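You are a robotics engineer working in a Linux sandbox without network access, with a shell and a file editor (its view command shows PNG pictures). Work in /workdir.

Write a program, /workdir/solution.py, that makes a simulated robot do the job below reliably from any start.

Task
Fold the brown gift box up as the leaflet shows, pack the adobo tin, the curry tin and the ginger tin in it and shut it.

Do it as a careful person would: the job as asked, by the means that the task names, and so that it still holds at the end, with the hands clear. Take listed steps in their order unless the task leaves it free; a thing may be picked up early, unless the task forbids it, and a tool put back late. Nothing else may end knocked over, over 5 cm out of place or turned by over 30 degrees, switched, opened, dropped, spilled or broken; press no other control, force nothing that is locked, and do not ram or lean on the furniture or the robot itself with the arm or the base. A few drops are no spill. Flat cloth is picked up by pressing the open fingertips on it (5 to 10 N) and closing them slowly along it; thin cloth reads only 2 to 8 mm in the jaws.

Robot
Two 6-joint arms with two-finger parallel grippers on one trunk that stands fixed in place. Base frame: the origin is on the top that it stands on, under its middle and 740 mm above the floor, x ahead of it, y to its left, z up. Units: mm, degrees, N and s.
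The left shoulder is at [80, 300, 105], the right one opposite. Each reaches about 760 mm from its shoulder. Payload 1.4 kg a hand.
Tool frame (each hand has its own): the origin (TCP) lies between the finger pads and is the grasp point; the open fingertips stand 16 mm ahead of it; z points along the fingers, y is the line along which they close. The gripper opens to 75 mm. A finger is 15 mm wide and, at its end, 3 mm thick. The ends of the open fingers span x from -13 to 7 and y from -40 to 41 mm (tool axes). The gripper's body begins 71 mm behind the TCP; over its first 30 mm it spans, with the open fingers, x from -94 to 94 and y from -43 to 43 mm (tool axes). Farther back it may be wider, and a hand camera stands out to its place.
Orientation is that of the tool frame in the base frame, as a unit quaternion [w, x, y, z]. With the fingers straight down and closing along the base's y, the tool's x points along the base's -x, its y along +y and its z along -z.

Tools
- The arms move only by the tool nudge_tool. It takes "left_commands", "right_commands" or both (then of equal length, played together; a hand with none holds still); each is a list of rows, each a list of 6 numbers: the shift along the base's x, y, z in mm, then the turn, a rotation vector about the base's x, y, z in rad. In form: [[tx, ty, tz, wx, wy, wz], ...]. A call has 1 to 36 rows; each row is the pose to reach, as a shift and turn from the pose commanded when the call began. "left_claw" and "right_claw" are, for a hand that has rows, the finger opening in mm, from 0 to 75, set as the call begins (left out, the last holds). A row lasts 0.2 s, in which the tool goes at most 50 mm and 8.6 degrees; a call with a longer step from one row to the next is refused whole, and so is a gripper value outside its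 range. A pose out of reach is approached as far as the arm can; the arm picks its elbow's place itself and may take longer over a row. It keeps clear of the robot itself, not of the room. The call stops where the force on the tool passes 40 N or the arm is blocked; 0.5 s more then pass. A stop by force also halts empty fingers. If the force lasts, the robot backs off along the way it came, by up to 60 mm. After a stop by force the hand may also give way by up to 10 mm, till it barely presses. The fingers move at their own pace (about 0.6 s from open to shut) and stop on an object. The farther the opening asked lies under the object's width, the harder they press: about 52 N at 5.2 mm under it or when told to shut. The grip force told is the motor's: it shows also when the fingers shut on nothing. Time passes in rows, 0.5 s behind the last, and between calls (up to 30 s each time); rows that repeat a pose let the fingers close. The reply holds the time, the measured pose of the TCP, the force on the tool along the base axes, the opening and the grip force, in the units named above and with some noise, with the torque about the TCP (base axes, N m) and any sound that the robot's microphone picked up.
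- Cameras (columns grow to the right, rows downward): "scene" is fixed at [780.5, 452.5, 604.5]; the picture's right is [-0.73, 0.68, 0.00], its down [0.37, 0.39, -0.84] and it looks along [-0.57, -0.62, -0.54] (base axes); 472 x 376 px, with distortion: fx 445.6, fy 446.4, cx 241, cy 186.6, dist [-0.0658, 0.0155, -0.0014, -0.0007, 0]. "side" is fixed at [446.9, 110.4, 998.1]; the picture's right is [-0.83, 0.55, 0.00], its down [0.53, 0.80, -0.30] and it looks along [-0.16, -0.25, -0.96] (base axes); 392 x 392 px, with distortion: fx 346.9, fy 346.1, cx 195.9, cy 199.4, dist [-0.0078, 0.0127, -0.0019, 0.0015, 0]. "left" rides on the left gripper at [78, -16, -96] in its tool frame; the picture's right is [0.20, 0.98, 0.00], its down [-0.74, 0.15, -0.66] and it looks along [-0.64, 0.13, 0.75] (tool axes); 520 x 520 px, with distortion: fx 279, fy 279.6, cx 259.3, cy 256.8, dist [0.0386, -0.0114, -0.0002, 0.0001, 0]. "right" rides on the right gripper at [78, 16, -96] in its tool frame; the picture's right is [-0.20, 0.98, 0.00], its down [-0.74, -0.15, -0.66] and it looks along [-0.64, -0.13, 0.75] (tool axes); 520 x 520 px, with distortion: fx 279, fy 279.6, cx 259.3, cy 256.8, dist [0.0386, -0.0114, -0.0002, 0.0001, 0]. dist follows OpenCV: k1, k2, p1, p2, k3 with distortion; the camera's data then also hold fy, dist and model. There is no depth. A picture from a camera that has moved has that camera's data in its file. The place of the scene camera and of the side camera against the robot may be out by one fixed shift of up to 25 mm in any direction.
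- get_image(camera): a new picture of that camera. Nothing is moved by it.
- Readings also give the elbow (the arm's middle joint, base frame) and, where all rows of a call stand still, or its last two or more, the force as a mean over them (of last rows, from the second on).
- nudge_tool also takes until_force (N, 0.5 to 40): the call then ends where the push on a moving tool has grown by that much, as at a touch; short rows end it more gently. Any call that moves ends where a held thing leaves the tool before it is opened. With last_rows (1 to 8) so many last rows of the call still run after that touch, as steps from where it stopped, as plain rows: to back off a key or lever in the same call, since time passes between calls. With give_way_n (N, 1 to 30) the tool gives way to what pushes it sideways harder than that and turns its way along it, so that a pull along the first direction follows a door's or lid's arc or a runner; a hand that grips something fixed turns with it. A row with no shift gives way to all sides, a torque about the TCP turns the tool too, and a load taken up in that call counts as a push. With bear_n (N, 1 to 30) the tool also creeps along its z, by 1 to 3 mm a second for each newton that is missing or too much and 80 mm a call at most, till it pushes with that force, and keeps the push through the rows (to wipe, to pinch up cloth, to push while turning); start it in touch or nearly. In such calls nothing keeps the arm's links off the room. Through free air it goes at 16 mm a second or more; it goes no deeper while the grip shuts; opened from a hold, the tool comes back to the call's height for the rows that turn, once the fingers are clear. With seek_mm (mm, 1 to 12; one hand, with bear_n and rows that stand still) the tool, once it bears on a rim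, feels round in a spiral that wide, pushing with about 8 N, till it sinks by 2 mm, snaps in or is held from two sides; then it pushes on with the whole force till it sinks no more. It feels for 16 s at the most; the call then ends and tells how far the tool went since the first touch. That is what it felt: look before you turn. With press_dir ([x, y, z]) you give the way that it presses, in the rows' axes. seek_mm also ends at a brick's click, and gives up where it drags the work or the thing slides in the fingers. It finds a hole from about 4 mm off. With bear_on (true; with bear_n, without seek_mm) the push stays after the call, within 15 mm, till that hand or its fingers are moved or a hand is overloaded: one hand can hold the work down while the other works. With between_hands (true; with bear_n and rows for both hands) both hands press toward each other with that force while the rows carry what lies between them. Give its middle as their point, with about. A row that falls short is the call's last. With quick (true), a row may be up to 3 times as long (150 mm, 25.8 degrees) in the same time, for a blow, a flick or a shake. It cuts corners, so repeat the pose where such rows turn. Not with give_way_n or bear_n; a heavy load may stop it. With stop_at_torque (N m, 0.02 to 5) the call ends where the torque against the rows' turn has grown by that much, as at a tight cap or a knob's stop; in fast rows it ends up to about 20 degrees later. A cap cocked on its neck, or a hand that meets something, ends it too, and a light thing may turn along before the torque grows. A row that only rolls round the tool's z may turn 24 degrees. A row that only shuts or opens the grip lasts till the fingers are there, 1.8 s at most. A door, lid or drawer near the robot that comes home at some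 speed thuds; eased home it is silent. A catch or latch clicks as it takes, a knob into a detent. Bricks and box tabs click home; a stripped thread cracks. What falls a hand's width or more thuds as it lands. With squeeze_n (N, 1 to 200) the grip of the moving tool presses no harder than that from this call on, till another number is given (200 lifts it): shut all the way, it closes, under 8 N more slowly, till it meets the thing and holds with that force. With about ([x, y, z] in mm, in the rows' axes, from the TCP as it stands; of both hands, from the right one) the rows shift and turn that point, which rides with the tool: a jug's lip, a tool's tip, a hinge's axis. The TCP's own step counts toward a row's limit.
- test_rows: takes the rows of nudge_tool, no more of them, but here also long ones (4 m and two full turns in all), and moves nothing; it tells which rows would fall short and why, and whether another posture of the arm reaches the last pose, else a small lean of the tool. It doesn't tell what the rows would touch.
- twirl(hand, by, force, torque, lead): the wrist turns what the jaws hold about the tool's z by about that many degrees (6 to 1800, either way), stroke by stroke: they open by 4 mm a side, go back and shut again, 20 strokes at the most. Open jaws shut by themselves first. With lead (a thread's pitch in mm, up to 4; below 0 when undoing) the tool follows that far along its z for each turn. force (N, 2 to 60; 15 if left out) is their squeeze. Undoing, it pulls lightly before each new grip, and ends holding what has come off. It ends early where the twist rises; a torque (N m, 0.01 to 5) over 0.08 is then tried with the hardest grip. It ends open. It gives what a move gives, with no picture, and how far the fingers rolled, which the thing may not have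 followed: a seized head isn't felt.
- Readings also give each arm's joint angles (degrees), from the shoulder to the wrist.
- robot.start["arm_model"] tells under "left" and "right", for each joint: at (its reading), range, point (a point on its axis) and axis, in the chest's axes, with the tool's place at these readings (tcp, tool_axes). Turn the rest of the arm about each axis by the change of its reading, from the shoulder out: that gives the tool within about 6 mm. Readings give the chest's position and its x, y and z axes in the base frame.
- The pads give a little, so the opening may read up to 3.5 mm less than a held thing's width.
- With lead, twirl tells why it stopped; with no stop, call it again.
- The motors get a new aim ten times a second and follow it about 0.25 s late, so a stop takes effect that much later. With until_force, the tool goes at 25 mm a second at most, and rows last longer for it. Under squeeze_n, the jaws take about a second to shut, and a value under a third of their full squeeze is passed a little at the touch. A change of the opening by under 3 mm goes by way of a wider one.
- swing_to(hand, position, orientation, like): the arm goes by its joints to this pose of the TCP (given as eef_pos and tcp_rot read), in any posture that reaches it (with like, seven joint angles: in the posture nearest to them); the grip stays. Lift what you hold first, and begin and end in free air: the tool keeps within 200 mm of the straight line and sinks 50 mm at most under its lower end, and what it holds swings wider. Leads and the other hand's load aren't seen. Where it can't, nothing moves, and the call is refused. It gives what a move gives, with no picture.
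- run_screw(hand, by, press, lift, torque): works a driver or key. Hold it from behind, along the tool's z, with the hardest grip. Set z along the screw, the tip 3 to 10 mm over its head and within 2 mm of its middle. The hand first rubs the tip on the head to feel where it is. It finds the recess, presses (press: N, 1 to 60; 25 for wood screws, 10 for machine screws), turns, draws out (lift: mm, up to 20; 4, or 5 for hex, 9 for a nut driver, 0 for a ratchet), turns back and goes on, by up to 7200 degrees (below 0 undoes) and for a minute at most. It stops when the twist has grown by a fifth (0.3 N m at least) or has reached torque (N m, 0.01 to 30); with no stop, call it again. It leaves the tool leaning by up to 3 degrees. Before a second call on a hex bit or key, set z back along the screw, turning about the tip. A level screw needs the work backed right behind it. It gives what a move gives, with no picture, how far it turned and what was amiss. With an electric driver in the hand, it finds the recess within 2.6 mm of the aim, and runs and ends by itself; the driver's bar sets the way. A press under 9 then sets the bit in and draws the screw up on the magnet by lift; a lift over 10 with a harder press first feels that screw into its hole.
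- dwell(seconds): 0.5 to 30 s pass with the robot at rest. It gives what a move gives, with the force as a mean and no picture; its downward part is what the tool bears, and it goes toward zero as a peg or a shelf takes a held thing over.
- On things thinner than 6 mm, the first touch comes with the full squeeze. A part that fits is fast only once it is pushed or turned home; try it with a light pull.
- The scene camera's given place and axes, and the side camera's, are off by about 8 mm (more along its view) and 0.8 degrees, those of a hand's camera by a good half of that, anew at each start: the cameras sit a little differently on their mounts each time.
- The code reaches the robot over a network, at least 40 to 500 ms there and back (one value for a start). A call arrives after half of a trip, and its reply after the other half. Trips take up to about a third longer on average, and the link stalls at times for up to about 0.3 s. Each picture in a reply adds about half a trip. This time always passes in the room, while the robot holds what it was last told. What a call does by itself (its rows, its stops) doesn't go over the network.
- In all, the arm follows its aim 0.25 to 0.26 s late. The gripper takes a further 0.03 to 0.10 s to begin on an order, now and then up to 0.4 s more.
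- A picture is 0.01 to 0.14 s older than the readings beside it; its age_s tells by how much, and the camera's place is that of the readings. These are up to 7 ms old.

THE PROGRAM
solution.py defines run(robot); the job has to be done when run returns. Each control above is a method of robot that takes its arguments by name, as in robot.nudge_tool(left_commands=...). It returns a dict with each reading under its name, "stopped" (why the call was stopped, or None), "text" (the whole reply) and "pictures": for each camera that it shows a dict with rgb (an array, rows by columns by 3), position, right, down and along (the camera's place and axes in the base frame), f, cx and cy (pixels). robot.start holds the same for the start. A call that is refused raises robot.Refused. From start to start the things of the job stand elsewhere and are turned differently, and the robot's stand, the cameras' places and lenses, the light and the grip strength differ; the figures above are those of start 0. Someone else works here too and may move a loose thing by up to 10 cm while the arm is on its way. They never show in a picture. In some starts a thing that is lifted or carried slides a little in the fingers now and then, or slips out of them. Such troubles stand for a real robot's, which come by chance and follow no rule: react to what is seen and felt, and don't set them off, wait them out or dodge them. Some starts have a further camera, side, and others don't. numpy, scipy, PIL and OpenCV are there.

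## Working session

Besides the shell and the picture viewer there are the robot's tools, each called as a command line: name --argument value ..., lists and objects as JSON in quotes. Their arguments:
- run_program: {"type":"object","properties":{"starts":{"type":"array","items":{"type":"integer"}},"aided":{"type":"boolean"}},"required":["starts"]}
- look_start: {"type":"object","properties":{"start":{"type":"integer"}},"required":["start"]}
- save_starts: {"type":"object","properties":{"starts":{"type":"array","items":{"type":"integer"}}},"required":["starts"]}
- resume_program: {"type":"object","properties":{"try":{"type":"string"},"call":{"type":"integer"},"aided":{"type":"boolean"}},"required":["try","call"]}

Start 0 reads:
clock: 0.0
left_eef_pos: [397.6, 294.4, 115.0]
left_tcp_rot: [-0.002, -0.003, 1.0, -0.006]
left_wrist_force: [-0.1, -0.5, 0.3]
left_wrist_torque: [0.0, 0.02, 0.0]
left_finger_gap: 74.9
left_grasp_force: 0.0
left_joint angles: [0.5, 24.7, 0.0, 76.8, 78.7, 89.3, 0.9]
left_elbow: [189.0, 298.3, 343.2]
right_eef_pos: [398.9, -294.4, 124.5]
right_tcp_rot: [-0.004, 0.003, 1.0, 0.005]
right_wrist_force: [0.0, 0.4, -0.1]
right_wrist_torque: [0.01, -0.01, -0.03]
right_finger_gap: 75.1
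right_grasp_force: 0.0
right_joint angles: [0.5, 25.5, 0.0, 73.5, 81.5, 89.4, 0.8]
right_elbow: [193.0, -298.8, 344.3]
chest position: [0.1, 0.0, 104.9]
chest axes: [[1.0, 0.0, 0.0], [0.0, 1.0, 0.0], [0.0, 0.0, 1.0]]
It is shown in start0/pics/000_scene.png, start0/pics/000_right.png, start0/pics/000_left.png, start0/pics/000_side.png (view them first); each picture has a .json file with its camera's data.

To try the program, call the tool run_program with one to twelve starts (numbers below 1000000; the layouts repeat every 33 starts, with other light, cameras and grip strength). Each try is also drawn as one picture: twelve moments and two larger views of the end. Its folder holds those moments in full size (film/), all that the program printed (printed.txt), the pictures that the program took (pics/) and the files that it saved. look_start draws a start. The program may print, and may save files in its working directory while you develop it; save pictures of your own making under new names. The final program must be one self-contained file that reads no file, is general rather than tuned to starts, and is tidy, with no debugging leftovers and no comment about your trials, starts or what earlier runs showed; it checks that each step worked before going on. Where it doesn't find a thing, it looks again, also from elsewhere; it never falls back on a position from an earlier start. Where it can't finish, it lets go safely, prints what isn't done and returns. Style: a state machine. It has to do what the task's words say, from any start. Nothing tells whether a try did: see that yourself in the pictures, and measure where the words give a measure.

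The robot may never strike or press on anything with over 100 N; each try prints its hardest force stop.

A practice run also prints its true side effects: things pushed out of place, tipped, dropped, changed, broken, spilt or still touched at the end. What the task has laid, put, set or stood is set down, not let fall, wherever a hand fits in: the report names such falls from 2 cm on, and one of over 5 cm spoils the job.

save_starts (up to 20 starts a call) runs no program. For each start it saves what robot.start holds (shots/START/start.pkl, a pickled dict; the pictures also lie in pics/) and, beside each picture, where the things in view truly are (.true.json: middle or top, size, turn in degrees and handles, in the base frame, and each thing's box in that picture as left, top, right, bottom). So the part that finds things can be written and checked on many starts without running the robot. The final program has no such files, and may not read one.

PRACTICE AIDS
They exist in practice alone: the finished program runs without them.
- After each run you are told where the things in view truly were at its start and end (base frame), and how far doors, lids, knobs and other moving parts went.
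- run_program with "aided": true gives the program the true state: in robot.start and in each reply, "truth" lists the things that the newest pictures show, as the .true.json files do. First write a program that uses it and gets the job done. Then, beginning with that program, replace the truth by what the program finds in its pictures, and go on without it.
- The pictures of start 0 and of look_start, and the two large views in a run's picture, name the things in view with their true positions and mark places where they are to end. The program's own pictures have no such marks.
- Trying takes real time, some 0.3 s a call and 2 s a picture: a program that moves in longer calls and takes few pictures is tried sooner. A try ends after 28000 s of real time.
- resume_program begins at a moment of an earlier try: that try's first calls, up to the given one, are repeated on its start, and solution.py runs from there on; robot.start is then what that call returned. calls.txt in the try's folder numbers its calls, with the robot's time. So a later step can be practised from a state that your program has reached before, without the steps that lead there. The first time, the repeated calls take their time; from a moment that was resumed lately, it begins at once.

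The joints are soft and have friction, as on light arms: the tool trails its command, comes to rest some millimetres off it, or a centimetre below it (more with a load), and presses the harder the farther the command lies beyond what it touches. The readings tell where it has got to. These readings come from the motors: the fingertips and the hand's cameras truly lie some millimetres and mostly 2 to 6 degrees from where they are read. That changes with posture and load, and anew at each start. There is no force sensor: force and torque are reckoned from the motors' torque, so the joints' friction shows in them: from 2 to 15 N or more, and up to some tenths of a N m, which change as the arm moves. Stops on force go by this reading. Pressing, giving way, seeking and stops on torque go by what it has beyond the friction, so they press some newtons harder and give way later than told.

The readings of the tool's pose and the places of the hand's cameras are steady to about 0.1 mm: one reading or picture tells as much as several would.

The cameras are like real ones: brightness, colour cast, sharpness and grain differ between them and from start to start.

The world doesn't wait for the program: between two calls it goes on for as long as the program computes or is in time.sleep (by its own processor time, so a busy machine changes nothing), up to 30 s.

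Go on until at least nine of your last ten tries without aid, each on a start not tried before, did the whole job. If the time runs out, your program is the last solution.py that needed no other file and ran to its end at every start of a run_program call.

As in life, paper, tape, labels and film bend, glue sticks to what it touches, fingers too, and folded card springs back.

```bash
cd /workdir; ls -laR . | head -50; for f in start0/pics/*.json; do echo $f; cat $f; echo; done; nproc; free -g; python3 --version
```

```text
.:
total 16
drwxr-xr-x  4 agent agent 4096 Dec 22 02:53 .
drwxr-xr-x 22 root  root  4096 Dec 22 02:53 ..
drwxr-xr-x  2 agent agent 4096 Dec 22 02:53 pics
drwxr-xr-x  3 agent agent 4096 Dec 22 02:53 start0

./pics:
total 8
drwxr-xr-x 2 agent agent 4096 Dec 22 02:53 .
drwxr-xr-x 4 agent agent 4096 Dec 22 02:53 ..

./start0:
total 12
drwxr-xr-x 3 agent agent 4096 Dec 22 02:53 .
drwxr-xr-x 4 agent agent 4096 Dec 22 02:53 ..
drwxr-xr-x 2 agent agent 4096 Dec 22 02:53 pics

./start0/pics:
total 1140
drwxr-xr-x 2 agent agent   4096 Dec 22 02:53 .
drwxr-xr-x 3 agent agent   4096 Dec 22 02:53 ..
-rw-r--r-- 1 agent agent    275 Jan  1  1970 000_left.json
-rw-r--r-- 1 agent agent 302100 Jan  1  1970 000_left.png
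-rw-r--r-- 1 agent agent    275 Jan  1  1970 000_right.json
-rw-r--r-- 1 agent agent 322222 Jan  1  1970 000_right.png
-rw-r--r-- 1 agent agent    274 Jan  1  1970 000_scene.json
-rw-r--r-- 1 agent agent 274306 Jan  1  1970 000_scene.png
-rw-r--r-- 1 agent agent    274 Jan  1  1970 000_side.json
-rw-r--r-- 1 agent agent 238891 Jan  1  1970 000_side.png
start0/pics/000_left.json
{"position": [319.5, 278.1, 212.7], "right": [-0.2094, 0.9778, -0.0099], "down": [0.7385, 0.1648, 0.6539], "along": [0.6409, 0.1297, -0.7566], "f": 279.0, "cx": 259.3, "cy": 256.8, "fy": 279.6, "dist": [0.0386, -0.0114, -0.0002, 0.0001, 0], "model": "radial", "age_s": 0.023}
start0/pics/000_right.json
{"position": [322.0, -277.9, 221.5], "right": [0.2078, 0.9781, 0.0107], "down": [0.7425, -0.1649, 0.6492], "along": [0.6368, -0.127, -0.7605], "f": 279.0, "cx": 259.3, "cy": 256.8, "fy": 279.6, "dist": [0.0386, -0.0114, -0.0002, 0.0001, 0], "model": "radial", "age_s": 0.025}
start0/pics/000_scene.json
{"position": [780.5, 452.5, 604.5], "right": [-0.732, 0.6813, 0.0], "down": [0.3662, 0.3935, -0.8433], "along": [-0.5745, -0.6173, -0.5375], "f": 445.6, "cx": 241.0, "cy": 186.6, "fy": 446.4, "dist": [-0.0658, 0.0155, -0.0014, -0.0007, 0], "model": "radial", "age_s": 0.031}
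start0/pics/000_side.json
{"position": [446.9, 110.4, 998.1], "right": [-0.8343, 0.5513, 0.0], "down": [0.5267, 0.7971, -0.2954], "along": [-0.1629, -0.2465, -0.9554], "f": 346.9, "cx": 195.9, "cy": 199.4, "fy": 346.1, "dist": [-0.0078, 0.0127, -0.0019, 0.0015, 0], "model": "radial", "age_s": 0.041}
2
               total        used        free      shared  buff/cache   available
Mem:               3           0           3           0           0           3
Swap:              0           0           0
Python 3.13.15
```

View /workdir/start0/pics/000_scene.png

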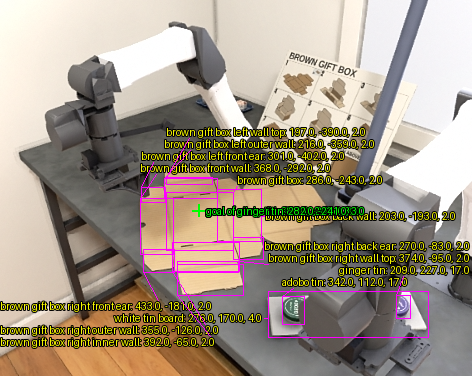

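View /workdir/start0/pics/000_side.png

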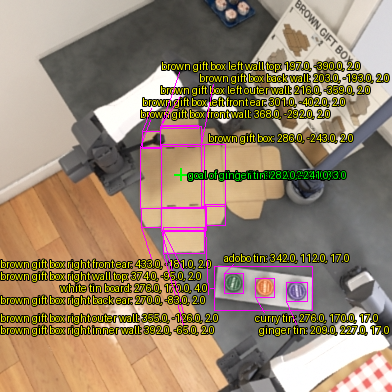

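View /workdir/start0/pics/000_left.png

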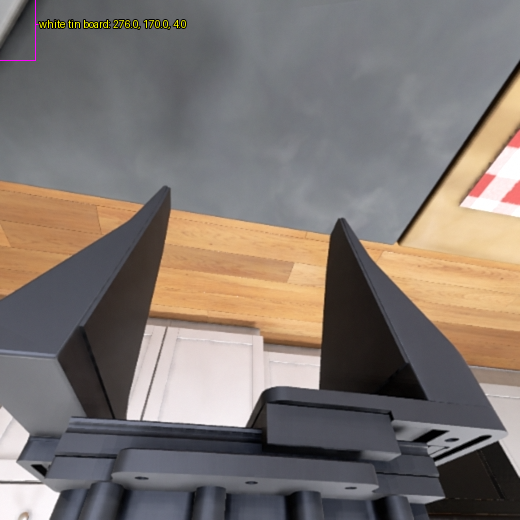

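View /workdir/start0/pics/000_right.png

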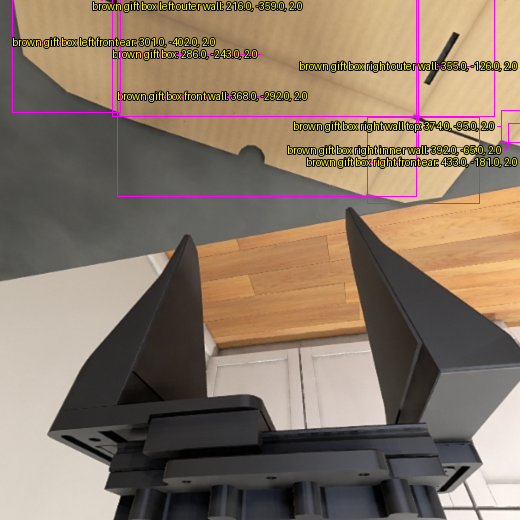

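save_starts --starts '[0,1,2,3,4,5,6,7,8,9,10,11,12,13,14,15,16,17,18,19]'

```text
shots/0: start.pkl, pics/000_scene.true.json, pics/000_right.true.json, pics/000_left.true.json, pics/000_side.true.json
shots/1: start.pkl, pics/000_scene.true.json, pics/000_right.true.json, pics/000_left.true.json, pics/000_side.true.json
shots/2: start.pkl, pics/000_scene.true.json, pics/000_right.true.json, pics/000_left.true.json, pics/000_side.true.json
shots/3: start.pkl, pics/000_scene.true.json, pics/000_right.true.json, pics/000_left.true.json, pics/000_side.true.json
shots/4: start.pkl, pics/000_scene.true.json, pics/000_right.true.json, pics/000_left.true.json, pics/000_side.true.json
shots/5: start.pkl, pics/000_scene.true.json, pics/000_right.true.json, pics/000_left.true.json, pics/000_side.true.json
shots/6: start.pkl, pics/000_scene.true.json, pics/000_right.true.json, pics/000_left.true.json, pics/000_side.true.json
shots/7: start.pkl, pics/000_scene.true.json, pics/000_right.true.json, pics/000_left.true.json, pics/000_side.true.json
shots/8: start.pkl, pics/000_scene.true.json, pics/000_right.true.json, pics/000_left.true.json, pics/000_side.true.json
shots/9: start.pkl, pics/000_scene.true.json, pics/000_right.true.json, pics/000_left.true.json, pics/000_side.true.json
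shots/10: start.pkl, pics/000_scene.true.json, pics/000_right.true.json, pics/000_left.true.json, pics/000_side.true.json
shots/11: start.pkl, pics/000_scene.true.json, pics/000_right.true.json, pics/000_left.true.json, pics/000_side.true.json
shots/12: start.pkl, pics/000_scene.true.json, pics/000_right.true.json, pics/000_left.true.json, pics/000_side.true.json
shots/13: start.pkl, pics/000_scene.true.json, pics/000_right.true.json, pics/000_left.true.json, pics/000_side.true.json
shots/14: start.pkl, pics/000_scene.true.json, pics/000_right.true.json, pics/000_left.true.json, pics/000_side.true.json
shots/15: start.pkl, pics/000_scene.true.json, pics/000_right.true.json, pics/000_left.true.json, pics/000_side.true.json
shots/16: start.pkl, pics/000_scene.true.json, pics/000_right.true.json, pics/000_left.true.json, pics/000_side.true.json
shots/17: start.pkl, pics/000_scene.true.json, pics/000_right.true.json, pics/000_left.true.json, pics/000_side.true.json
shots/18: start.pkl, pics/000_scene.true.json, pics/000_right.true.json, pics/000_left.true.json, pics/000_side.true.json
shots/19: start.pkl, pics/000_scene.true.json, pics/000_right.true.json, pics/000_left.true.json, pics/000_side.true.json
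```

save_starts --starts '[20,21,22,23,24,25,26,27,28,29,30,31,32]'

```text
shots/20: start.pkl, pics/000_scene.true.json, pics/000_right.true.json, pics/000_left.true.json, pics/000_side.true.json
shots/21: start.pkl, pics/000_scene.true.json, pics/000_right.true.json, pics/000_left.true.json, pics/000_side.true.json
shots/22: start.pkl, pics/000_scene.true.json, pics/000_right.true.json, pics/000_left.true.json, pics/000_side.true.json
shots/23: start.pkl, pics/000_scene.true.json, pics/000_right.true.json, pics/000_left.true.json, pics/000_side.true.json
shots/24: start.pkl, pics/000_scene.true.json, pics/000_right.true.json, pics/000_left.true.json, pics/000_side.true.json
shots/25: start.pkl, pics/000_scene.true.json, pics/000_right.true.json, pics/000_left.true.json, pics/000_side.true.json
shots/26: start.pkl, pics/000_scene.true.json, pics/000_right.true.json, pics/000_left.true.json, pics/000_side.true.json
shots/27: start.pkl, pics/000_scene.true.json, pics/000_right.true.json, pics/000_left.true.json, pics/000_side.true.json
shots/28: start.pkl, pics/000_scene.true.json, pics/000_right.true.json, pics/000_left.true.json, pics/000_side.true.json
shots/29: start.pkl, pics/000_scene.true.json, pics/000_right.true.json, pics/000_left.true.json, pics/000_side.true.json
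shots/30: start.pkl, pics/000_scene.true.json, pics/000_right.true.json, pics/000_left.true.json, pics/000_side.true.json
shots/31: start.pkl, pics/000_scene.true.json, pics/000_right.true.json, pics/000_left.true.json, pics/000_side.true.json
shots/32: start.pkl, pics/000_scene.true.json, pics/000_right.true.json, pics/000_left.true.json, pics/000_side.true.json
```

```bash
cd /workdir; ls -R shots/0; cat shots/0/pics/000_side.true.json; echo; python3 -c "
import pickle
s=pickle.load(open('shots/0/start.pkl','rb'))
for k,v in s.items():
    if k=='pictures':
        for c,p in v.items(): print(c,{a:(b.shape if a=='rgb' else b) for a,b in p.items()})
    else: print(k,':',v)
"; pip list 2>/dev/null
```

```text
shots/0:
pics
start.pkl

shots/0/pics:
000_left.json
000_left.png
000_left.true.json
000_right.json
000_right.png
000_right.true.json
000_scene.json
000_scene.png
000_scene.true.json
000_side.json
000_side.png
000_side.true.json
{"time_s": 0.0, "things": [{"name": "brown gift box", "centre": [286.0, -243.0, 2.0], "size": [206.0, 128.0, 3.0], "yaw": 59.0, "tilt": 0, "foot_top_z": [0.0, 3.0], "box": [161, 144, 204, 208]}, {"name": "adobo tin", "centre": [342.0, 112.0, 17.0], "size": [51.0, 51.0, 18.0], "yaw": 40.0, "tilt": 0, "foot_top_z": [8.0, 26.0], "box": [224, 273, 243, 293]}, {"name": "brown gift box inside", "top": [282.0, -241.0, 3.0], "size": [162.0, 101.0], "yaw": 59.0}, {"name": "curry tin", "centre": [276.0, 170.0, 17.0], "size": [51.0, 51.0, 18.0], "yaw": 49.0, "tilt": 0, "foot_top_z": [8.0, 26.0], "box": [255, 278, 274, 297]}, {"name": "ginger tin", "centre": [209.0, 227.0, 17.0], "size": [51.0, 51.0, 18.0], "yaw": 58.0, "tilt": 0, "foot_top_z": [8.0, 26.0], "box": [286, 282, 307, 301]}, {"name": "brown gift box front wall", "centre": [368.0, -292.0,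 2.0], "moves": "turns", "axis": [-0.51, -0.86, 0.0], "pivot": [341.0, -276.0, 2.0], "now": 0.0, "shut_open": [90.0, 0.0], "box": [140, 147, 161, 208]}, {"name": "brown gift box right front ear", "centre": [433.0, -181.0, 2.0], "handles": [[442.0, -159.0, 2.0]], "moves": "turns", "axis": [0.86, -0.51, 0.0], "pivot": [420.0, -207.0, 2.0], "now": -0.0, "shut_open": [90.0, 0.0], "box": [141, 208, 161, 227]}, {"name": "brown gift box left front ear", "centre": [301.0, -402.0, 2.0], "handles": [[286.0, -420.0, 2.0]], "moves": "turns", "axis": [-0.86, 0.51, 0.0], "pivot": [318.0, -378.0, 2.0], "now": -0.0, "shut_open": [90.0, 0.0], "box": [142, 131, 160, 148]}, {"name": "white tin board", "centre": [276.0, 170.0, 4.0], "size": [90.0, 270.0, 8.0], "yaw": 49.0, "tilt": 0, "foot_top_z": [0.0, 8.0], "box": [214, 266, 312, 310]}, {"name": "brown gift box right outer wall", "centre": [355.0, -126.0, 2.0], "moves": "turns", "axis": [0.86, -0.51, 0.0], "pivot": [339.0, -154.0, 2.0], "now": 0.0, "shut_open": [90.0, 0.0], "box": [161, 207, 206, 230]}, {"name": "brown gift box left outer wall", "centre": [216.0, -359.0, 2.0], "moves": "turns", "axis": [-0.86, 0.51, 0.0], "pivot": [233.0, -331.0, 2.0], "now": 0.0, "shut_open": [90.0, 0.0], "box": [160, 126, 201, 146]}, {"name": "brown gift box right wall top", "centre": [374.0, -95.0, 2.0], "moves": "turns", "axis": [0.86, -0.51, 0.0], "pivot": [372.0, -98.0, 2.0], "now": 0.0, "shut_open": [90.0, 0.0], "box": [163, 227, 204, 231]}, {"name": "brown gift box back wall", "centre": [203.0, -193.0, 2.0], "moves": "turns", "axis": [0.51, 0.86, 0.0], "pivot": [231.0, -210.0, 2.0], "now": -0.0, "shut_open": [90.0, 0.0], "box": [201, 144, 225, 206]}, {"name": "brown gift box left wall top", "centre": [197.0, -390.0, 2.0], "moves": "turns", "axis":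 [-0.86, 0.51, 0.0], "pivot": [199.0, -387.0, 2.0], "now": 0.0, "shut_open": [90.0, 0.0], "box": [161, 125, 198, 128]}, {"name": "brown gift box right inner wall", "centre": [392.0, -65.0, 2.0], "handles": [[404.0, -44.0, 2.0]], "moves": "turns", "axis": [0.86, -0.51, 0.0], "pivot": [376.0, -92.0, 2.0], "now": 0.0, "shut_open": [90.0, 0.0], "box": [163, 230, 204, 253]}, {"name": "brown gift box right back ear", "centre": [270.0, -83.0, 2.0], "handles": [[285.0, -65.0, 2.0]], "moves": "turns", "axis": [0.86, -0.51, 0.0], "pivot": [253.0, -107.0, 2.0], "now": 0.0, "shut_open": [90.0, 0.0], "box": [205, 204, 225, 225]}]}
stopped : None
text : clock: 0.0
left_eef_pos: [397.6, 294.4, 115.0]
left_tcp_rot: [-0.002, -0.003, 1.0, -0.006]
left_wrist_force: [-0.1, -0.5, 0.3]
left_wrist_torque: [0.0, 0.02, 0.0]
left_finger_gap: 74.9
left_grasp_force: 0.0
left_joint angles: [0.5, 24.7, 0.0, 76.8, 78.7, 89.3, 0.9]
left_elbow: [189.0, 298.3, 343.2]
right_eef_pos: [398.9, -294.4, 124.5]
right_tcp_rot: [-0.004, 0.003, 1.0, 0.005]
right_wrist_force: [0.0, 0.4, -0.1]
right_wrist_torque: [0.01, -0.01, -0.03]
right_finger_gap: 75.1
right_grasp_force: 0.0
right_joint angles: [0.5, 25.5, 0.0, 73.5, 81.5, 89.4, 0.8]
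right_elbow: [193.0, -298.8, 344.3]
chest position: [0.1, 0.0, 104.9]
chest axes: [[1.0, 0.0, 0.0], [0.0, 1.0, 0.0], [0.0, 0.0, 1.0]]
clock : 0.0
left_eef_pos : [397.6, 294.4, 115.0]
left_tcp_rot : [-0.002, -0.003, 1.0, -0.006]
left_wrist_force : [-0.1, -0.5, 0.3]
left_wrist_torque : [0.0, 0.02, 0.0]
left_finger_gap : 74.9
left_grasp_force : 0.0
left_joint angles : [0.5, 24.7, 0.0, 76.8, 78.7, 89.3, 0.9]
left_elbow : [189.0, 298.3, 343.2]
right_eef_pos : [398.9, -294.4, 124.5]
right_tcp_rot : [-0.004, 0.003, 1.0, 0.005]
right_wrist_force : [0.0, 0.4, -0.1]
right_wrist_torque : [0.01, -0.01, -0.03]
right_finger_gap : 75.1
right_grasp_force : 0.0
right_joint angles : [0.5, 25.5, 0.0, 73.5, 81.5, 89.4, 0.8]
right_elbow : [193.0, -298.8, 344.3]
chest position : [0.1, 0.0, 104.9]
chest axes : [[1.0, 0.0, 0.0], [0.0, 1.0, 0.0], [0.0, 0.0, 1.0]]
scene {'position': array([780.5, 452.5, 604.5]), 'right': array([-0.732 ,  0.6813,  0.    ]), 'down': array([ 0.3662,  0.3935, -0.8433]), 'along': array([-0.5745, -0.6173, -0.5375]), 'f': 445.6, 'cx': 241.0, 'cy': 186.6, 'fy': 446.4, 'dist': array([-0.0658,  0.0155, -0.0014, -0.0007,  0.    ]), 'model': 'radial', 'age_s': 0.031, 'rgb': (376, 472, 3)}
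right {'position': array([ 322. , -277.9,  221.5]), 'right': array([0.2078, 0.9781, 0.0107]), 'down': array([ 0.7425, -0.1649,  0.6492]), 'along': array([ 0.6368, -0.127 , -0.7605]), 'f': 279.0, 'cx': 259.3, 'cy': 256.8, 'fy': 279.6, 'dist': array([ 0.0386, -0.0114, -0.0002,  0.0001,  0.    ]), 'model': 'radial', 'age_s': 0.025, 'rgb': (520, 520, 3)}
left {'position': array([319.5, 278.1, 212.7]), 'right': array([-0.2094,  0.9778, -0.0099]), 'down': array([0.7385, 0.1648, 0.6539]), 'along': array([ 0.6409,  0.1297, -0.7566]), 'f': 279.0, 'cx': 259.3, 'cy': 256.8, 'fy': 279.6, 'dist': array([ 0.0386, -0.0114, -0.0002,  0.0001,  0.    ]), 'model': 'radial', 'age_s': 0.023, 'rgb': (520, 520, 3)}
side {'position': array([446.9, 110.4, 998.1]), 'right': array([-0.8343,  0.5513,  0.    ]), 'down': array([ 0.5267,  0.7971, -0.2954]), 'along': array([-0.1629, -0.2465, -0.9554]), 'f': 346.9, 'cx': 195.9, 'cy': 199.4, 'fy': 346.1, 'dist': array([-0.0078,  0.0127, -0.0019,  0.0015,  0.    ]), 'model': 'radial', 'age_s': 0.041, 'rgb': (392, 392, 3)}
arm_model : {'left': {'at': [0.51, 24.69, 0.0, 76.76, 78.74, 89.32, 0.85], 'range': [[-148.0, 173.0], [-88.0, 118.0], [0.0, 0.0], [2.0, 175.0], [-88.0, 88.0], [2.0, 178.0], [-118.0, 118.0]], 'point': [[60.0, 300.0, -40.9], [80.0, 299.8, 0.0], [80.0, 299.8, 0.0], [190.3, 298.8, 239.9], [442.3, 296.6, 250.1], [481.6, 296.3, 175.9], [441.9, 296.2, 140.8]], 'axis': [[0.0, 0.0, -1.0], [0.0089, 1.0, 0.0], [0.0, 0.0, 0.0], [0.0089, 1.0, 0.0], [0.0089, 1.0, 0.0], [1.0, -0.0089, -0.0034], [0.0035, 0.0118, 0.9999]], 'slides': [False, False, False, False, False, False, False], 'tcp': [397.5, 294.4, 9.9], 'tool_axes': [[-1.0, -0.006, 0.0036], [-0.006, 0.9999, -0.0118], [-0.0035, -0.0118, -0.9999]]}, 'right': {'at': [0.5, 25.53, 0.0, 73.48, 81.52, 89.35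, 0.82], 'range': [[-148.0, 173.0], [-88.0, 118.0], [0.0, 0.0], [2.0, 175.0], [-88.0, 88.0], [2.0, 178.0], [-118.0, 118.0]], 'point': [[60.0, -300.0, -40.9], [80.0, -299.8, 0.0], [80.0, -299.8, 0.0], [193.8, -298.8, 238.3], [445.1, -296.6, 259.1], [483.9, -296.3, 184.8], [444.1, -296.2, 149.9]], 'axis': [[0.0, 0.0, 1.0], [-0.0088, 1.0, 0.0], [0.0, 0.0, 0.0], [-0.0088, 1.0, 0.0], [-0.0088, 1.0, 0.0], [-0.9999, -0.0088, 0.0093], [-0.0094, 0.0112, -0.9999]], 'slides': [False, False, False, False, False, False, False], 'tcp': [398.9, -294.5, 19.3], 'tool_axes': [[-0.9999, 0.0055, 0.0095], [0.0056, 0.9999, 0.0112], [-0.0094, 0.0112, -0.9999]]}}
```

```bash
cd /workdir; mkdir -p tmp; cat > tmp/up.py <<'E'
import sys,cv2
src,dst,sc=sys.argv[1],sys.argv[2],float(sys.argv[3])
im=cv2.imread(src)
if len(sys.argv)>4:
    x0,y0,x1,y1=map(int,sys.argv[4:8]); im=im[y0:y1,x0:x1]
cv2.imwrite(dst,cv2.resize(im,None,fx=sc,fy=sc,interpolation=cv2.INTER_CUBIC))
E
python3 tmp/up.py shots/0/pics/000_scene.png tmp/a.png 3; python3 tmp/up.py shots/0/pics/000_side.png tmp/b.png 3
python3 - <<'E'
import json,glob,pickle
for s in range(33):
    th={}
    for f in glob.glob(f'shots/{s}/pics/*.true.json'):
        for t in json.load(open(f))['things']: th[t['name']]=t
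    st=pickle.load(open(f'shots/{s}/start.pkl','rb'))
    b=th.get('brown gift box',{})
    print(s,list(st['pictures']),b.get('centre'),b.get('size'),b.get('yaw'),'front',th.get('brown gift box front wall',{}).get('centre'),[ (n,t['centre'],t['size']) for n,t in th.items() if 'gift box' not in n])
E
```

```text
0 ['scene', 'right', 'left', 'side'] [286.0, -243.0, 2.0] [206.0, 128.0, 3.0] 59.0 front [368.0, -292.0, 2.0] [('adobo tin', [342.0, 112.0, 17.0], [51.0, 51.0, 18.0]), ('curry tin', [276.0, 170.0, 17.0], [51.0, 51.0, 18.0]), ('ginger tin', [209.0, 227.0, 17.0], [51.0, 51.0, 18.0]), ('white tin board', [276.0, 170.0, 4.0], [90.0, 270.0, 8.0])]
1 ['scene', 'right', 'left', 'side'] [246.0, -264.0, 2.0] [206.0, 128.0, 3.0] 110.0 front [336.0, -231.0, 2.0] [('adobo tin', [297.0, 170.0, 17.0], [51.0, 51.0, 18.0]), ('curry tin', [229.0, 114.0, 17.0], [51.0, 51.0, 18.0]), ('ginger tin', [161.0, 58.0, 17.0], [51.0, 51.0, 18.0]), ('white tin board', [229.0, 114.0, 4.0], [90.0, 270.0, 8.0])]
2 ['scene', 'right', 'left', 'side'] [234.0, -229.0, 2.0] [206.0, 128.0, 3.0] 122.0 front [316.0, -179.0, 2.0] [('adobo tin', [109.0, 135.0, 17.0], [51.0, 51.0, 18.0]), ('curry tin', [196.0, 150.0, 17.0], [51.0, 51.0, 18.0]), ('ginger tin', [283.0, 165.0, 17.0], [51.0, 51.0, 18.0]), ('white tin board', [196.0, 150.0, 4.0], [90.0, 270.0, 8.0])]
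3 ['scene', 'right', 'left', 'side'] [278.0, -218.0, 2.0] [206.0, 128.0, 3.0] 81.0 front [373.0, -232.0, 2.0] [('adobo tin', [130.0, 99.0, 17.0], [51.0, 51.0, 18.0]), ('curry tin', [216.0, 120.0, 17.0], [51.0, 51.0, 18.0]), ('ginger tin', [301.0, 141.0, 17.0], [51.0, 51.0, 18.0]), ('white tin board', [216.0, 120.0, 4.0], [90.0, 270.0, 8.0])]
4 ['scene', 'right', 'left', 'side'] [281.0, -108.0, 2.0] [206.0, 128.0, 3.0] 61.0 front [365.0, -154.0, 2.0] [('adobo tin', [248.0, 191.0, 17.0], [51.0, 51.0, 18.0]), ('curry tin', [235.0, 278.0, 17.0], [51.0, 51.0, 18.0]), ('ginger tin', [222.0, 365.0, 17.0], [51.0, 51.0, 18.0]), ('white tin board', [235.0, 278.0, 4.0], [90.0, 270.0, 8.0])]
5 ['scene', 'right', 'left', 'side'] [264.0, 146.0, 2.0] [206.0, 128.0, 3.0] 64.0 front [351.0, 104.0, 2.0] [('adobo tin', [369.0, 609.0, 17.0], [51.0, 51.0, 18.0]), ('curry tin', [285.0, 635.0, 17.0], [51.0, 51.0, 18.0]), ('ginger tin', [201.0, 661.0, 17.0], [51.0, 51.0, 18.0])]
6 ['scene', 'right', 'left', 'side'] [292.0, -232.0, 2.0] [206.0, 128.0, 3.0] 83.0 front [387.0, -244.0, 2.0] [('adobo tin', [190.0, 228.0, 17.0], [51.0, 51.0, 18.0]), ('curry tin', [263.0, 179.0, 17.0], [51.0, 51.0, 18.0]), ('ginger tin', [336.0, 130.0, 17.0], [51.0, 51.0, 18.0]), ('white tin board', [263.0, 179.0, 4.0], [90.0, 270.0, 8.0])]
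7 ['scene', 'right', 'left', 'side'] [250.0, -202.0, 2.0] [206.0, 128.0, 3.0] 107.0 front [342.0, -173.0, 2.0] [('adobo tin', [255.0, 99.0, 17.0], [51.0, 51.0, 18.0]), ('curry tin', [167.0, 100.0, 17.0], [51.0, 51.0, 18.0]), ('ginger tin', [79.0, 101.0, 17.0], [51.0, 51.0, 18.0]), ('white tin board', [167.0, 100.0, 4.0], [90.0, 270.0, 8.0])]
8 ['scene', 'right', 'left', 'side'] [268.0, -195.0, 2.0] [206.0, 128.0, 3.0] 106.0 front [361.0, -168.0, 2.0] [('adobo tin', [137.0, 166.0, 17.0], [51.0, 51.0, 18.0]), ('curry tin', [225.0, 160.0, 17.0], [51.0, 51.0, 18.0]), ('ginger tin', [313.0, 154.0, 17.0], [51.0, 51.0, 18.0]), ('white tin board', [225.0, 160.0, 4.0], [90.0, 270.0, 8.0])]
9 ['scene', 'right', 'left', 'side'] [244.0, 203.0, 2.0] [206.0, 128.0, 3.0] 123.0 front [325.0, 256.0, 2.0] [('adobo tin', [150.0, 591.0, 17.0], [51.0, 51.0, 18.0]), ('curry tin', [207.0, 524.0, 17.0], [51.0, 51.0, 18.0]), ('ginger tin', [264.0, 457.0, 17.0], [51.0, 51.0, 18.0]), ('white tin board', [207.0, 524.0, 4.0], [90.0, 270.0, 8.0])]
10 ['scene', 'right', 'left', 'side'] [271.0, -209.0, 2.0] [206.0, 128.0, 3.0] 76.0 front [365.0, -232.0, 2.0] [('adobo tin', [252.0, 312.0, 17.0], [51.0, 51.0, 18.0]), ('curry tin', [259.0, 224.0, 17.0], [51.0, 51.0, 18.0]), ('ginger tin', [266.0, 137.0, 17.0], [51.0, 51.0, 18.0]), ('white tin board', [259.0, 224.0, 4.0], [90.0, 270.0, 8.0])]
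11 ['scene', 'right', 'left', 'side'] [300.0, -229.0, 2.0] [206.0, 128.0, 3.0] 102.0 front [394.0, -210.0, 2.0] [('adobo tin', [159.0, 82.0, 17.0], [51.0, 51.0, 18.0]), ('curry tin', [240.0, 115.0, 17.0], [51.0, 51.0, 18.0]), ('ginger tin', [322.0, 149.0, 17.0], [51.0, 51.0, 18.0]), ('white tin board', [240.0, 115.0, 4.0], [90.0, 270.0, 8.0])]
12 ['scene', 'right', 'left', 'side'] [339.0, 216.0, 2.0] [206.0, 128.0, 3.0] 98.0 front [434.0, 229.0, 2.0] [('adobo tin', [7.0, 468.0, 17.0], [51.0, 51.0, 18.0]), ('curry tin', [95.0, 475.0, 17.0], [51.0, 51.0, 18.0]), ('ginger tin', [183.0, 483.0, 17.0], [51.0, 51.0, 18.0])]
13 ['scene', 'right', 'left', 'side'] [227.0, -177.0, 2.0] [206.0, 128.0, 3.0] 102.0 front [321.0, -157.0, 2.0] [('adobo tin', [202.0, 234.0, 17.0], [51.0, 51.0, 18.0]), ('curry tin', [248.0, 159.0, 17.0], [51.0, 51.0, 18.0]), ('ginger tin', [294.0, 84.0, 17.0], [51.0, 51.0, 18.0]), ('white tin board', [248.0, 159.0, 4.0], [90.0, 270.0, 8.0])]
14 ['scene', 'right', 'left', 'side'] [340.0, 182.0, 2.0] [206.0, 128.0, 3.0] 88.0 front [436.0, 178.0, 2.0] [('adobo tin', [51.0, 529.0, 17.0], [51.0, 51.0, 18.0]), ('curry tin', [130.0, 569.0, 17.0], [51.0, 51.0, 18.0]), ('ginger tin', [208.0, 609.0, 17.0], [51.0, 51.0, 18.0])]
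15 ['scene', 'right', 'left', 'side'] [215.0, -47.0, 2.0] [206.0, 128.0, 3.0] 18.0 front [245.0, -138.0, 2.0] [('adobo tin', [445.0, 263.0, 17.0], [51.0, 51.0, 18.0]), ('curry tin', [358.0, 279.0, 17.0], [51.0, 51.0, 18.0]), ('ginger tin', [272.0, 295.0, 17.0], [51.0, 51.0, 18.0]), ('white tin board', [358.0, 279.0, 4.0], [90.0, 270.0, 8.0])]
16 ['scene', 'right', 'left', 'side'] [340.0, 205.0, 2.0] [206.0, 128.0, 3.0] 67.0 front [429.0, 168.0, 2.0] [('adobo tin', [162.0, 615.0, 17.0], [51.0, 51.0, 18.0]), ('curry tin', [244.0, 583.0, 17.0], [51.0, 51.0, 18.0]), ('ginger tin', [325.0, 550.0, 17.0], [51.0, 51.0, 18.0])]
17 ['scene', 'right', 'left', 'side'] [271.0, -230.0, 2.0] [206.0, 128.0, 3.0] 127.0 front [348.0, -172.0, 2.0] [('adobo tin', [278.0, 247.0, 17.0], [51.0, 51.0, 18.0]), ('curry tin', [295.0, 161.0, 17.0], [51.0, 51.0, 18.0]), ('ginger tin', [311.0, 74.0, 17.0], [51.0, 51.0, 18.0]), ('white tin board', [295.0, 161.0, 4.0], [90.0, 270.0, 8.0])]
18 ['scene', 'right', 'left', 'side'] [239.0, 163.0, 2.0] [206.0, 128.0, 3.0] 105.0 front [332.0, 187.0, 2.0] [('adobo tin', [222.0, 677.0, 17.0], [51.0, 51.0, 18.0]), ('curry tin', [192.0, 594.0, 17.0], [51.0, 51.0, 18.0]), ('ginger tin', [162.0, 511.0, 17.0], [51.0, 51.0, 18.0])]
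19 ['scene', 'right', 'left', 'side'] [288.0, -154.0, 2.0] [206.0, 128.0, 3.0] 107.0 front [380.0, -126.0, 2.0] [('adobo tin', [376.0, 172.0, 17.0], [51.0, 51.0, 18.0]), ('curry tin', [290.0, 192.0, 17.0], [51.0, 51.0, 18.0]), ('ginger tin', [205.0, 212.0, 17.0], [51.0, 51.0, 18.0]), ('white tin board', [290.0, 192.0, 4.0], [90.0, 270.0, 8.0])]
20 ['scene', 'right', 'left', 'side'] [272.0, 214.0, 2.0] [206.0, 128.0, 3.0] 88.0 front [368.0, 211.0, 2.0] [('adobo tin', [35.0, 598.0, 17.0], [51.0, 51.0, 18.0]), ('curry tin', [119.0, 625.0, 17.0], [51.0, 51.0, 18.0]), ('ginger tin', [202.0, 651.0, 17.0], [51.0, 51.0, 18.0])]
21 ['scene', 'right', 'left', 'side'] [260.0, -312.0, 2.0] [206.0, 128.0, 3.0] 117.0 front [345.0, -268.0, 2.0] [('adobo tin', [267.0, 176.0, 17.0], [51.0, 51.0, 18.0]), ('curry tin', [198.0, 120.0, 17.0], [51.0, 51.0, 18.0]), ('ginger tin', [130.0, 65.0, 17.0], [51.0, 51.0, 18.0]), ('white tin board', [198.0, 120.0, 4.0], [90.0, 270.0, 8.0])]
22 ['scene', 'right', 'left', 'side'] [230.0, -318.0, 2.0] [206.0, 128.0, 3.0] 101.0 front [325.0, -300.0, 2.0] [('adobo tin', [296.0, 48.0, 17.0], [51.0, 51.0, 18.0]), ('curry tin', [228.0, 104.0, 17.0], [51.0, 51.0, 18.0]), ('ginger tin', [161.0, 161.0, 17.0], [51.0, 51.0, 18.0]), ('white tin board', [228.0, 104.0, 4.0], [90.0, 270.0, 8.0])]
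23 ['scene', 'right', 'left', 'side'] [294.0, -226.0, 2.0] [206.0, 128.0, 3.0] 107.0 front [386.0, -197.0, 2.0] [('adobo tin', [139.0, 182.0, 17.0], [51.0, 51.0, 18.0]), ('curry tin', [225.0, 164.0, 17.0], [51.0, 51.0, 18.0]), ('ginger tin', [311.0, 147.0, 17.0], [51.0, 51.0, 18.0]), ('white tin board', [225.0, 164.0, 4.0], [90.0, 270.0, 8.0])]
24 ['scene', 'right', 'left', 'side'] [325.0, 6.0, 2.0] [206.0, 128.0, 3.0] 112.0 front [414.0, 41.0, 2.0] [('adobo tin', [277.0, 308.0, 17.0], [51.0, 51.0, 18.0]), ('curry tin', [234.0, 385.0, 17.0], [51.0, 51.0, 18.0]), ('ginger tin', [192.0, 462.0, 17.0], [51.0, 51.0, 18.0]), ('white tin board', [234.0, 385.0, 4.0], [90.0, 270.0, 8.0])]
25 ['scene', 'right', 'left', 'side'] [281.0, 190.0, 2.0] [206.0, 128.0, 3.0] 71.0 front [372.0, 159.0, 2.0] [('adobo tin', [116.0, 598.0, 17.0], [51.0, 51.0, 18.0]), ('curry tin', [201.0, 623.0, 17.0], [51.0, 51.0, 18.0]), ('ginger tin', [285.0, 648.0, 17.0], [51.0, 51.0, 18.0])]
26 ['scene', 'right', 'left', 'side'] [300.0, -200.0, 2.0] [206.0, 128.0, 3.0] 79.0 front [394.0, -219.0, 2.0] [('adobo tin', [164.0, 186.0, 17.0], [51.0, 51.0, 18.0]), ('curry tin', [251.0, 195.0, 17.0], [51.0, 51.0, 18.0]), ('ginger tin', [339.0, 204.0, 17.0], [51.0, 51.0, 18.0]), ('white tin board', [251.0, 195.0, 4.0], [90.0, 270.0, 8.0])]
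27 ['scene', 'right', 'left', 'side'] [265.0, -307.0, 2.0] [206.0, 128.0, 3.0] 125.0 front [344.0, -252.0, 2.0] [('adobo tin', [375.0, 114.0, 17.0], [51.0, 51.0, 18.0]), ('curry tin', [297.0, 72.0, 17.0], [51.0, 51.0, 18.0]), ('ginger tin', [220.0, 30.0, 17.0], [51.0, 51.0, 18.0]), ('white tin board', [297.0, 72.0, 4.0], [90.0, 270.0, 8.0])]
28 ['scene', 'right', 'left', 'side'] [230.0, 190.0, 2.0] [206.0, 128.0, 3.0] 123.0 front [311.0, 242.0, 2.0] [('adobo tin', [67.0, 594.0, 17.0], [51.0, 51.0, 18.0]), ('curry tin', [148.0, 627.0, 17.0], [51.0, 51.0, 18.0]), ('ginger tin', [230.0, 661.0, 17.0], [51.0, 51.0, 18.0])]
29 ['scene', 'right', 'left', 'side'] [244.0, 182.0, 2.0] [206.0, 128.0, 3.0] 64.0 front [331.0, 140.0, 2.0] [('adobo tin', [124.0, 584.0, 17.0], [51.0, 51.0, 18.0]), ('curry tin', [193.0, 639.0, 17.0], [51.0, 51.0, 18.0]), ('ginger tin', [263.0, 693.0, 17.0], [51.0, 51.0, 18.0])]
30 ['scene', 'right', 'left', 'side'] [260.0, -222.0, 2.0] [206.0, 128.0, 3.0] 112.0 front [349.0, -186.0, 2.0] [('adobo tin', [300.0, 56.0, 17.0], [51.0, 51.0, 18.0]), ('curry tin', [220.0, 94.0, 17.0], [51.0, 51.0, 18.0]), ('ginger tin', [141.0, 132.0, 17.0], [51.0, 51.0, 18.0]), ('white tin board', [220.0, 94.0, 4.0], [90.0, 270.0, 8.0])]
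31 ['scene', 'right', 'left', 'side'] [242.0, 239.0, 2.0] [206.0, 128.0, 3.0] 79.0 front [337.0, 220.0, 2.0] [('adobo tin', [69.0, 613.0, 17.0], [51.0, 51.0, 18.0]), ('curry tin', [156.0, 624.0, 17.0], [51.0, 51.0, 18.0]), ('ginger tin', [244.0, 635.0, 17.0], [51.0, 51.0, 18.0])]
32 ['scene', 'right', 'left', 'side'] [248.0, 128.0, 2.0] [206.0, 128.0, 3.0] 73.0 front [340.0, 100.0, 2.0] [('adobo tin', [366.0, 592.0, 17.0], [51.0, 51.0, 18.0]), ('curry tin', [289.0, 635.0, 17.0], [51.0, 51.0, 18.0]), ('ginger tin', [213.0, 679.0, 17.0], [51.0, 51.0, 18.0])]
```

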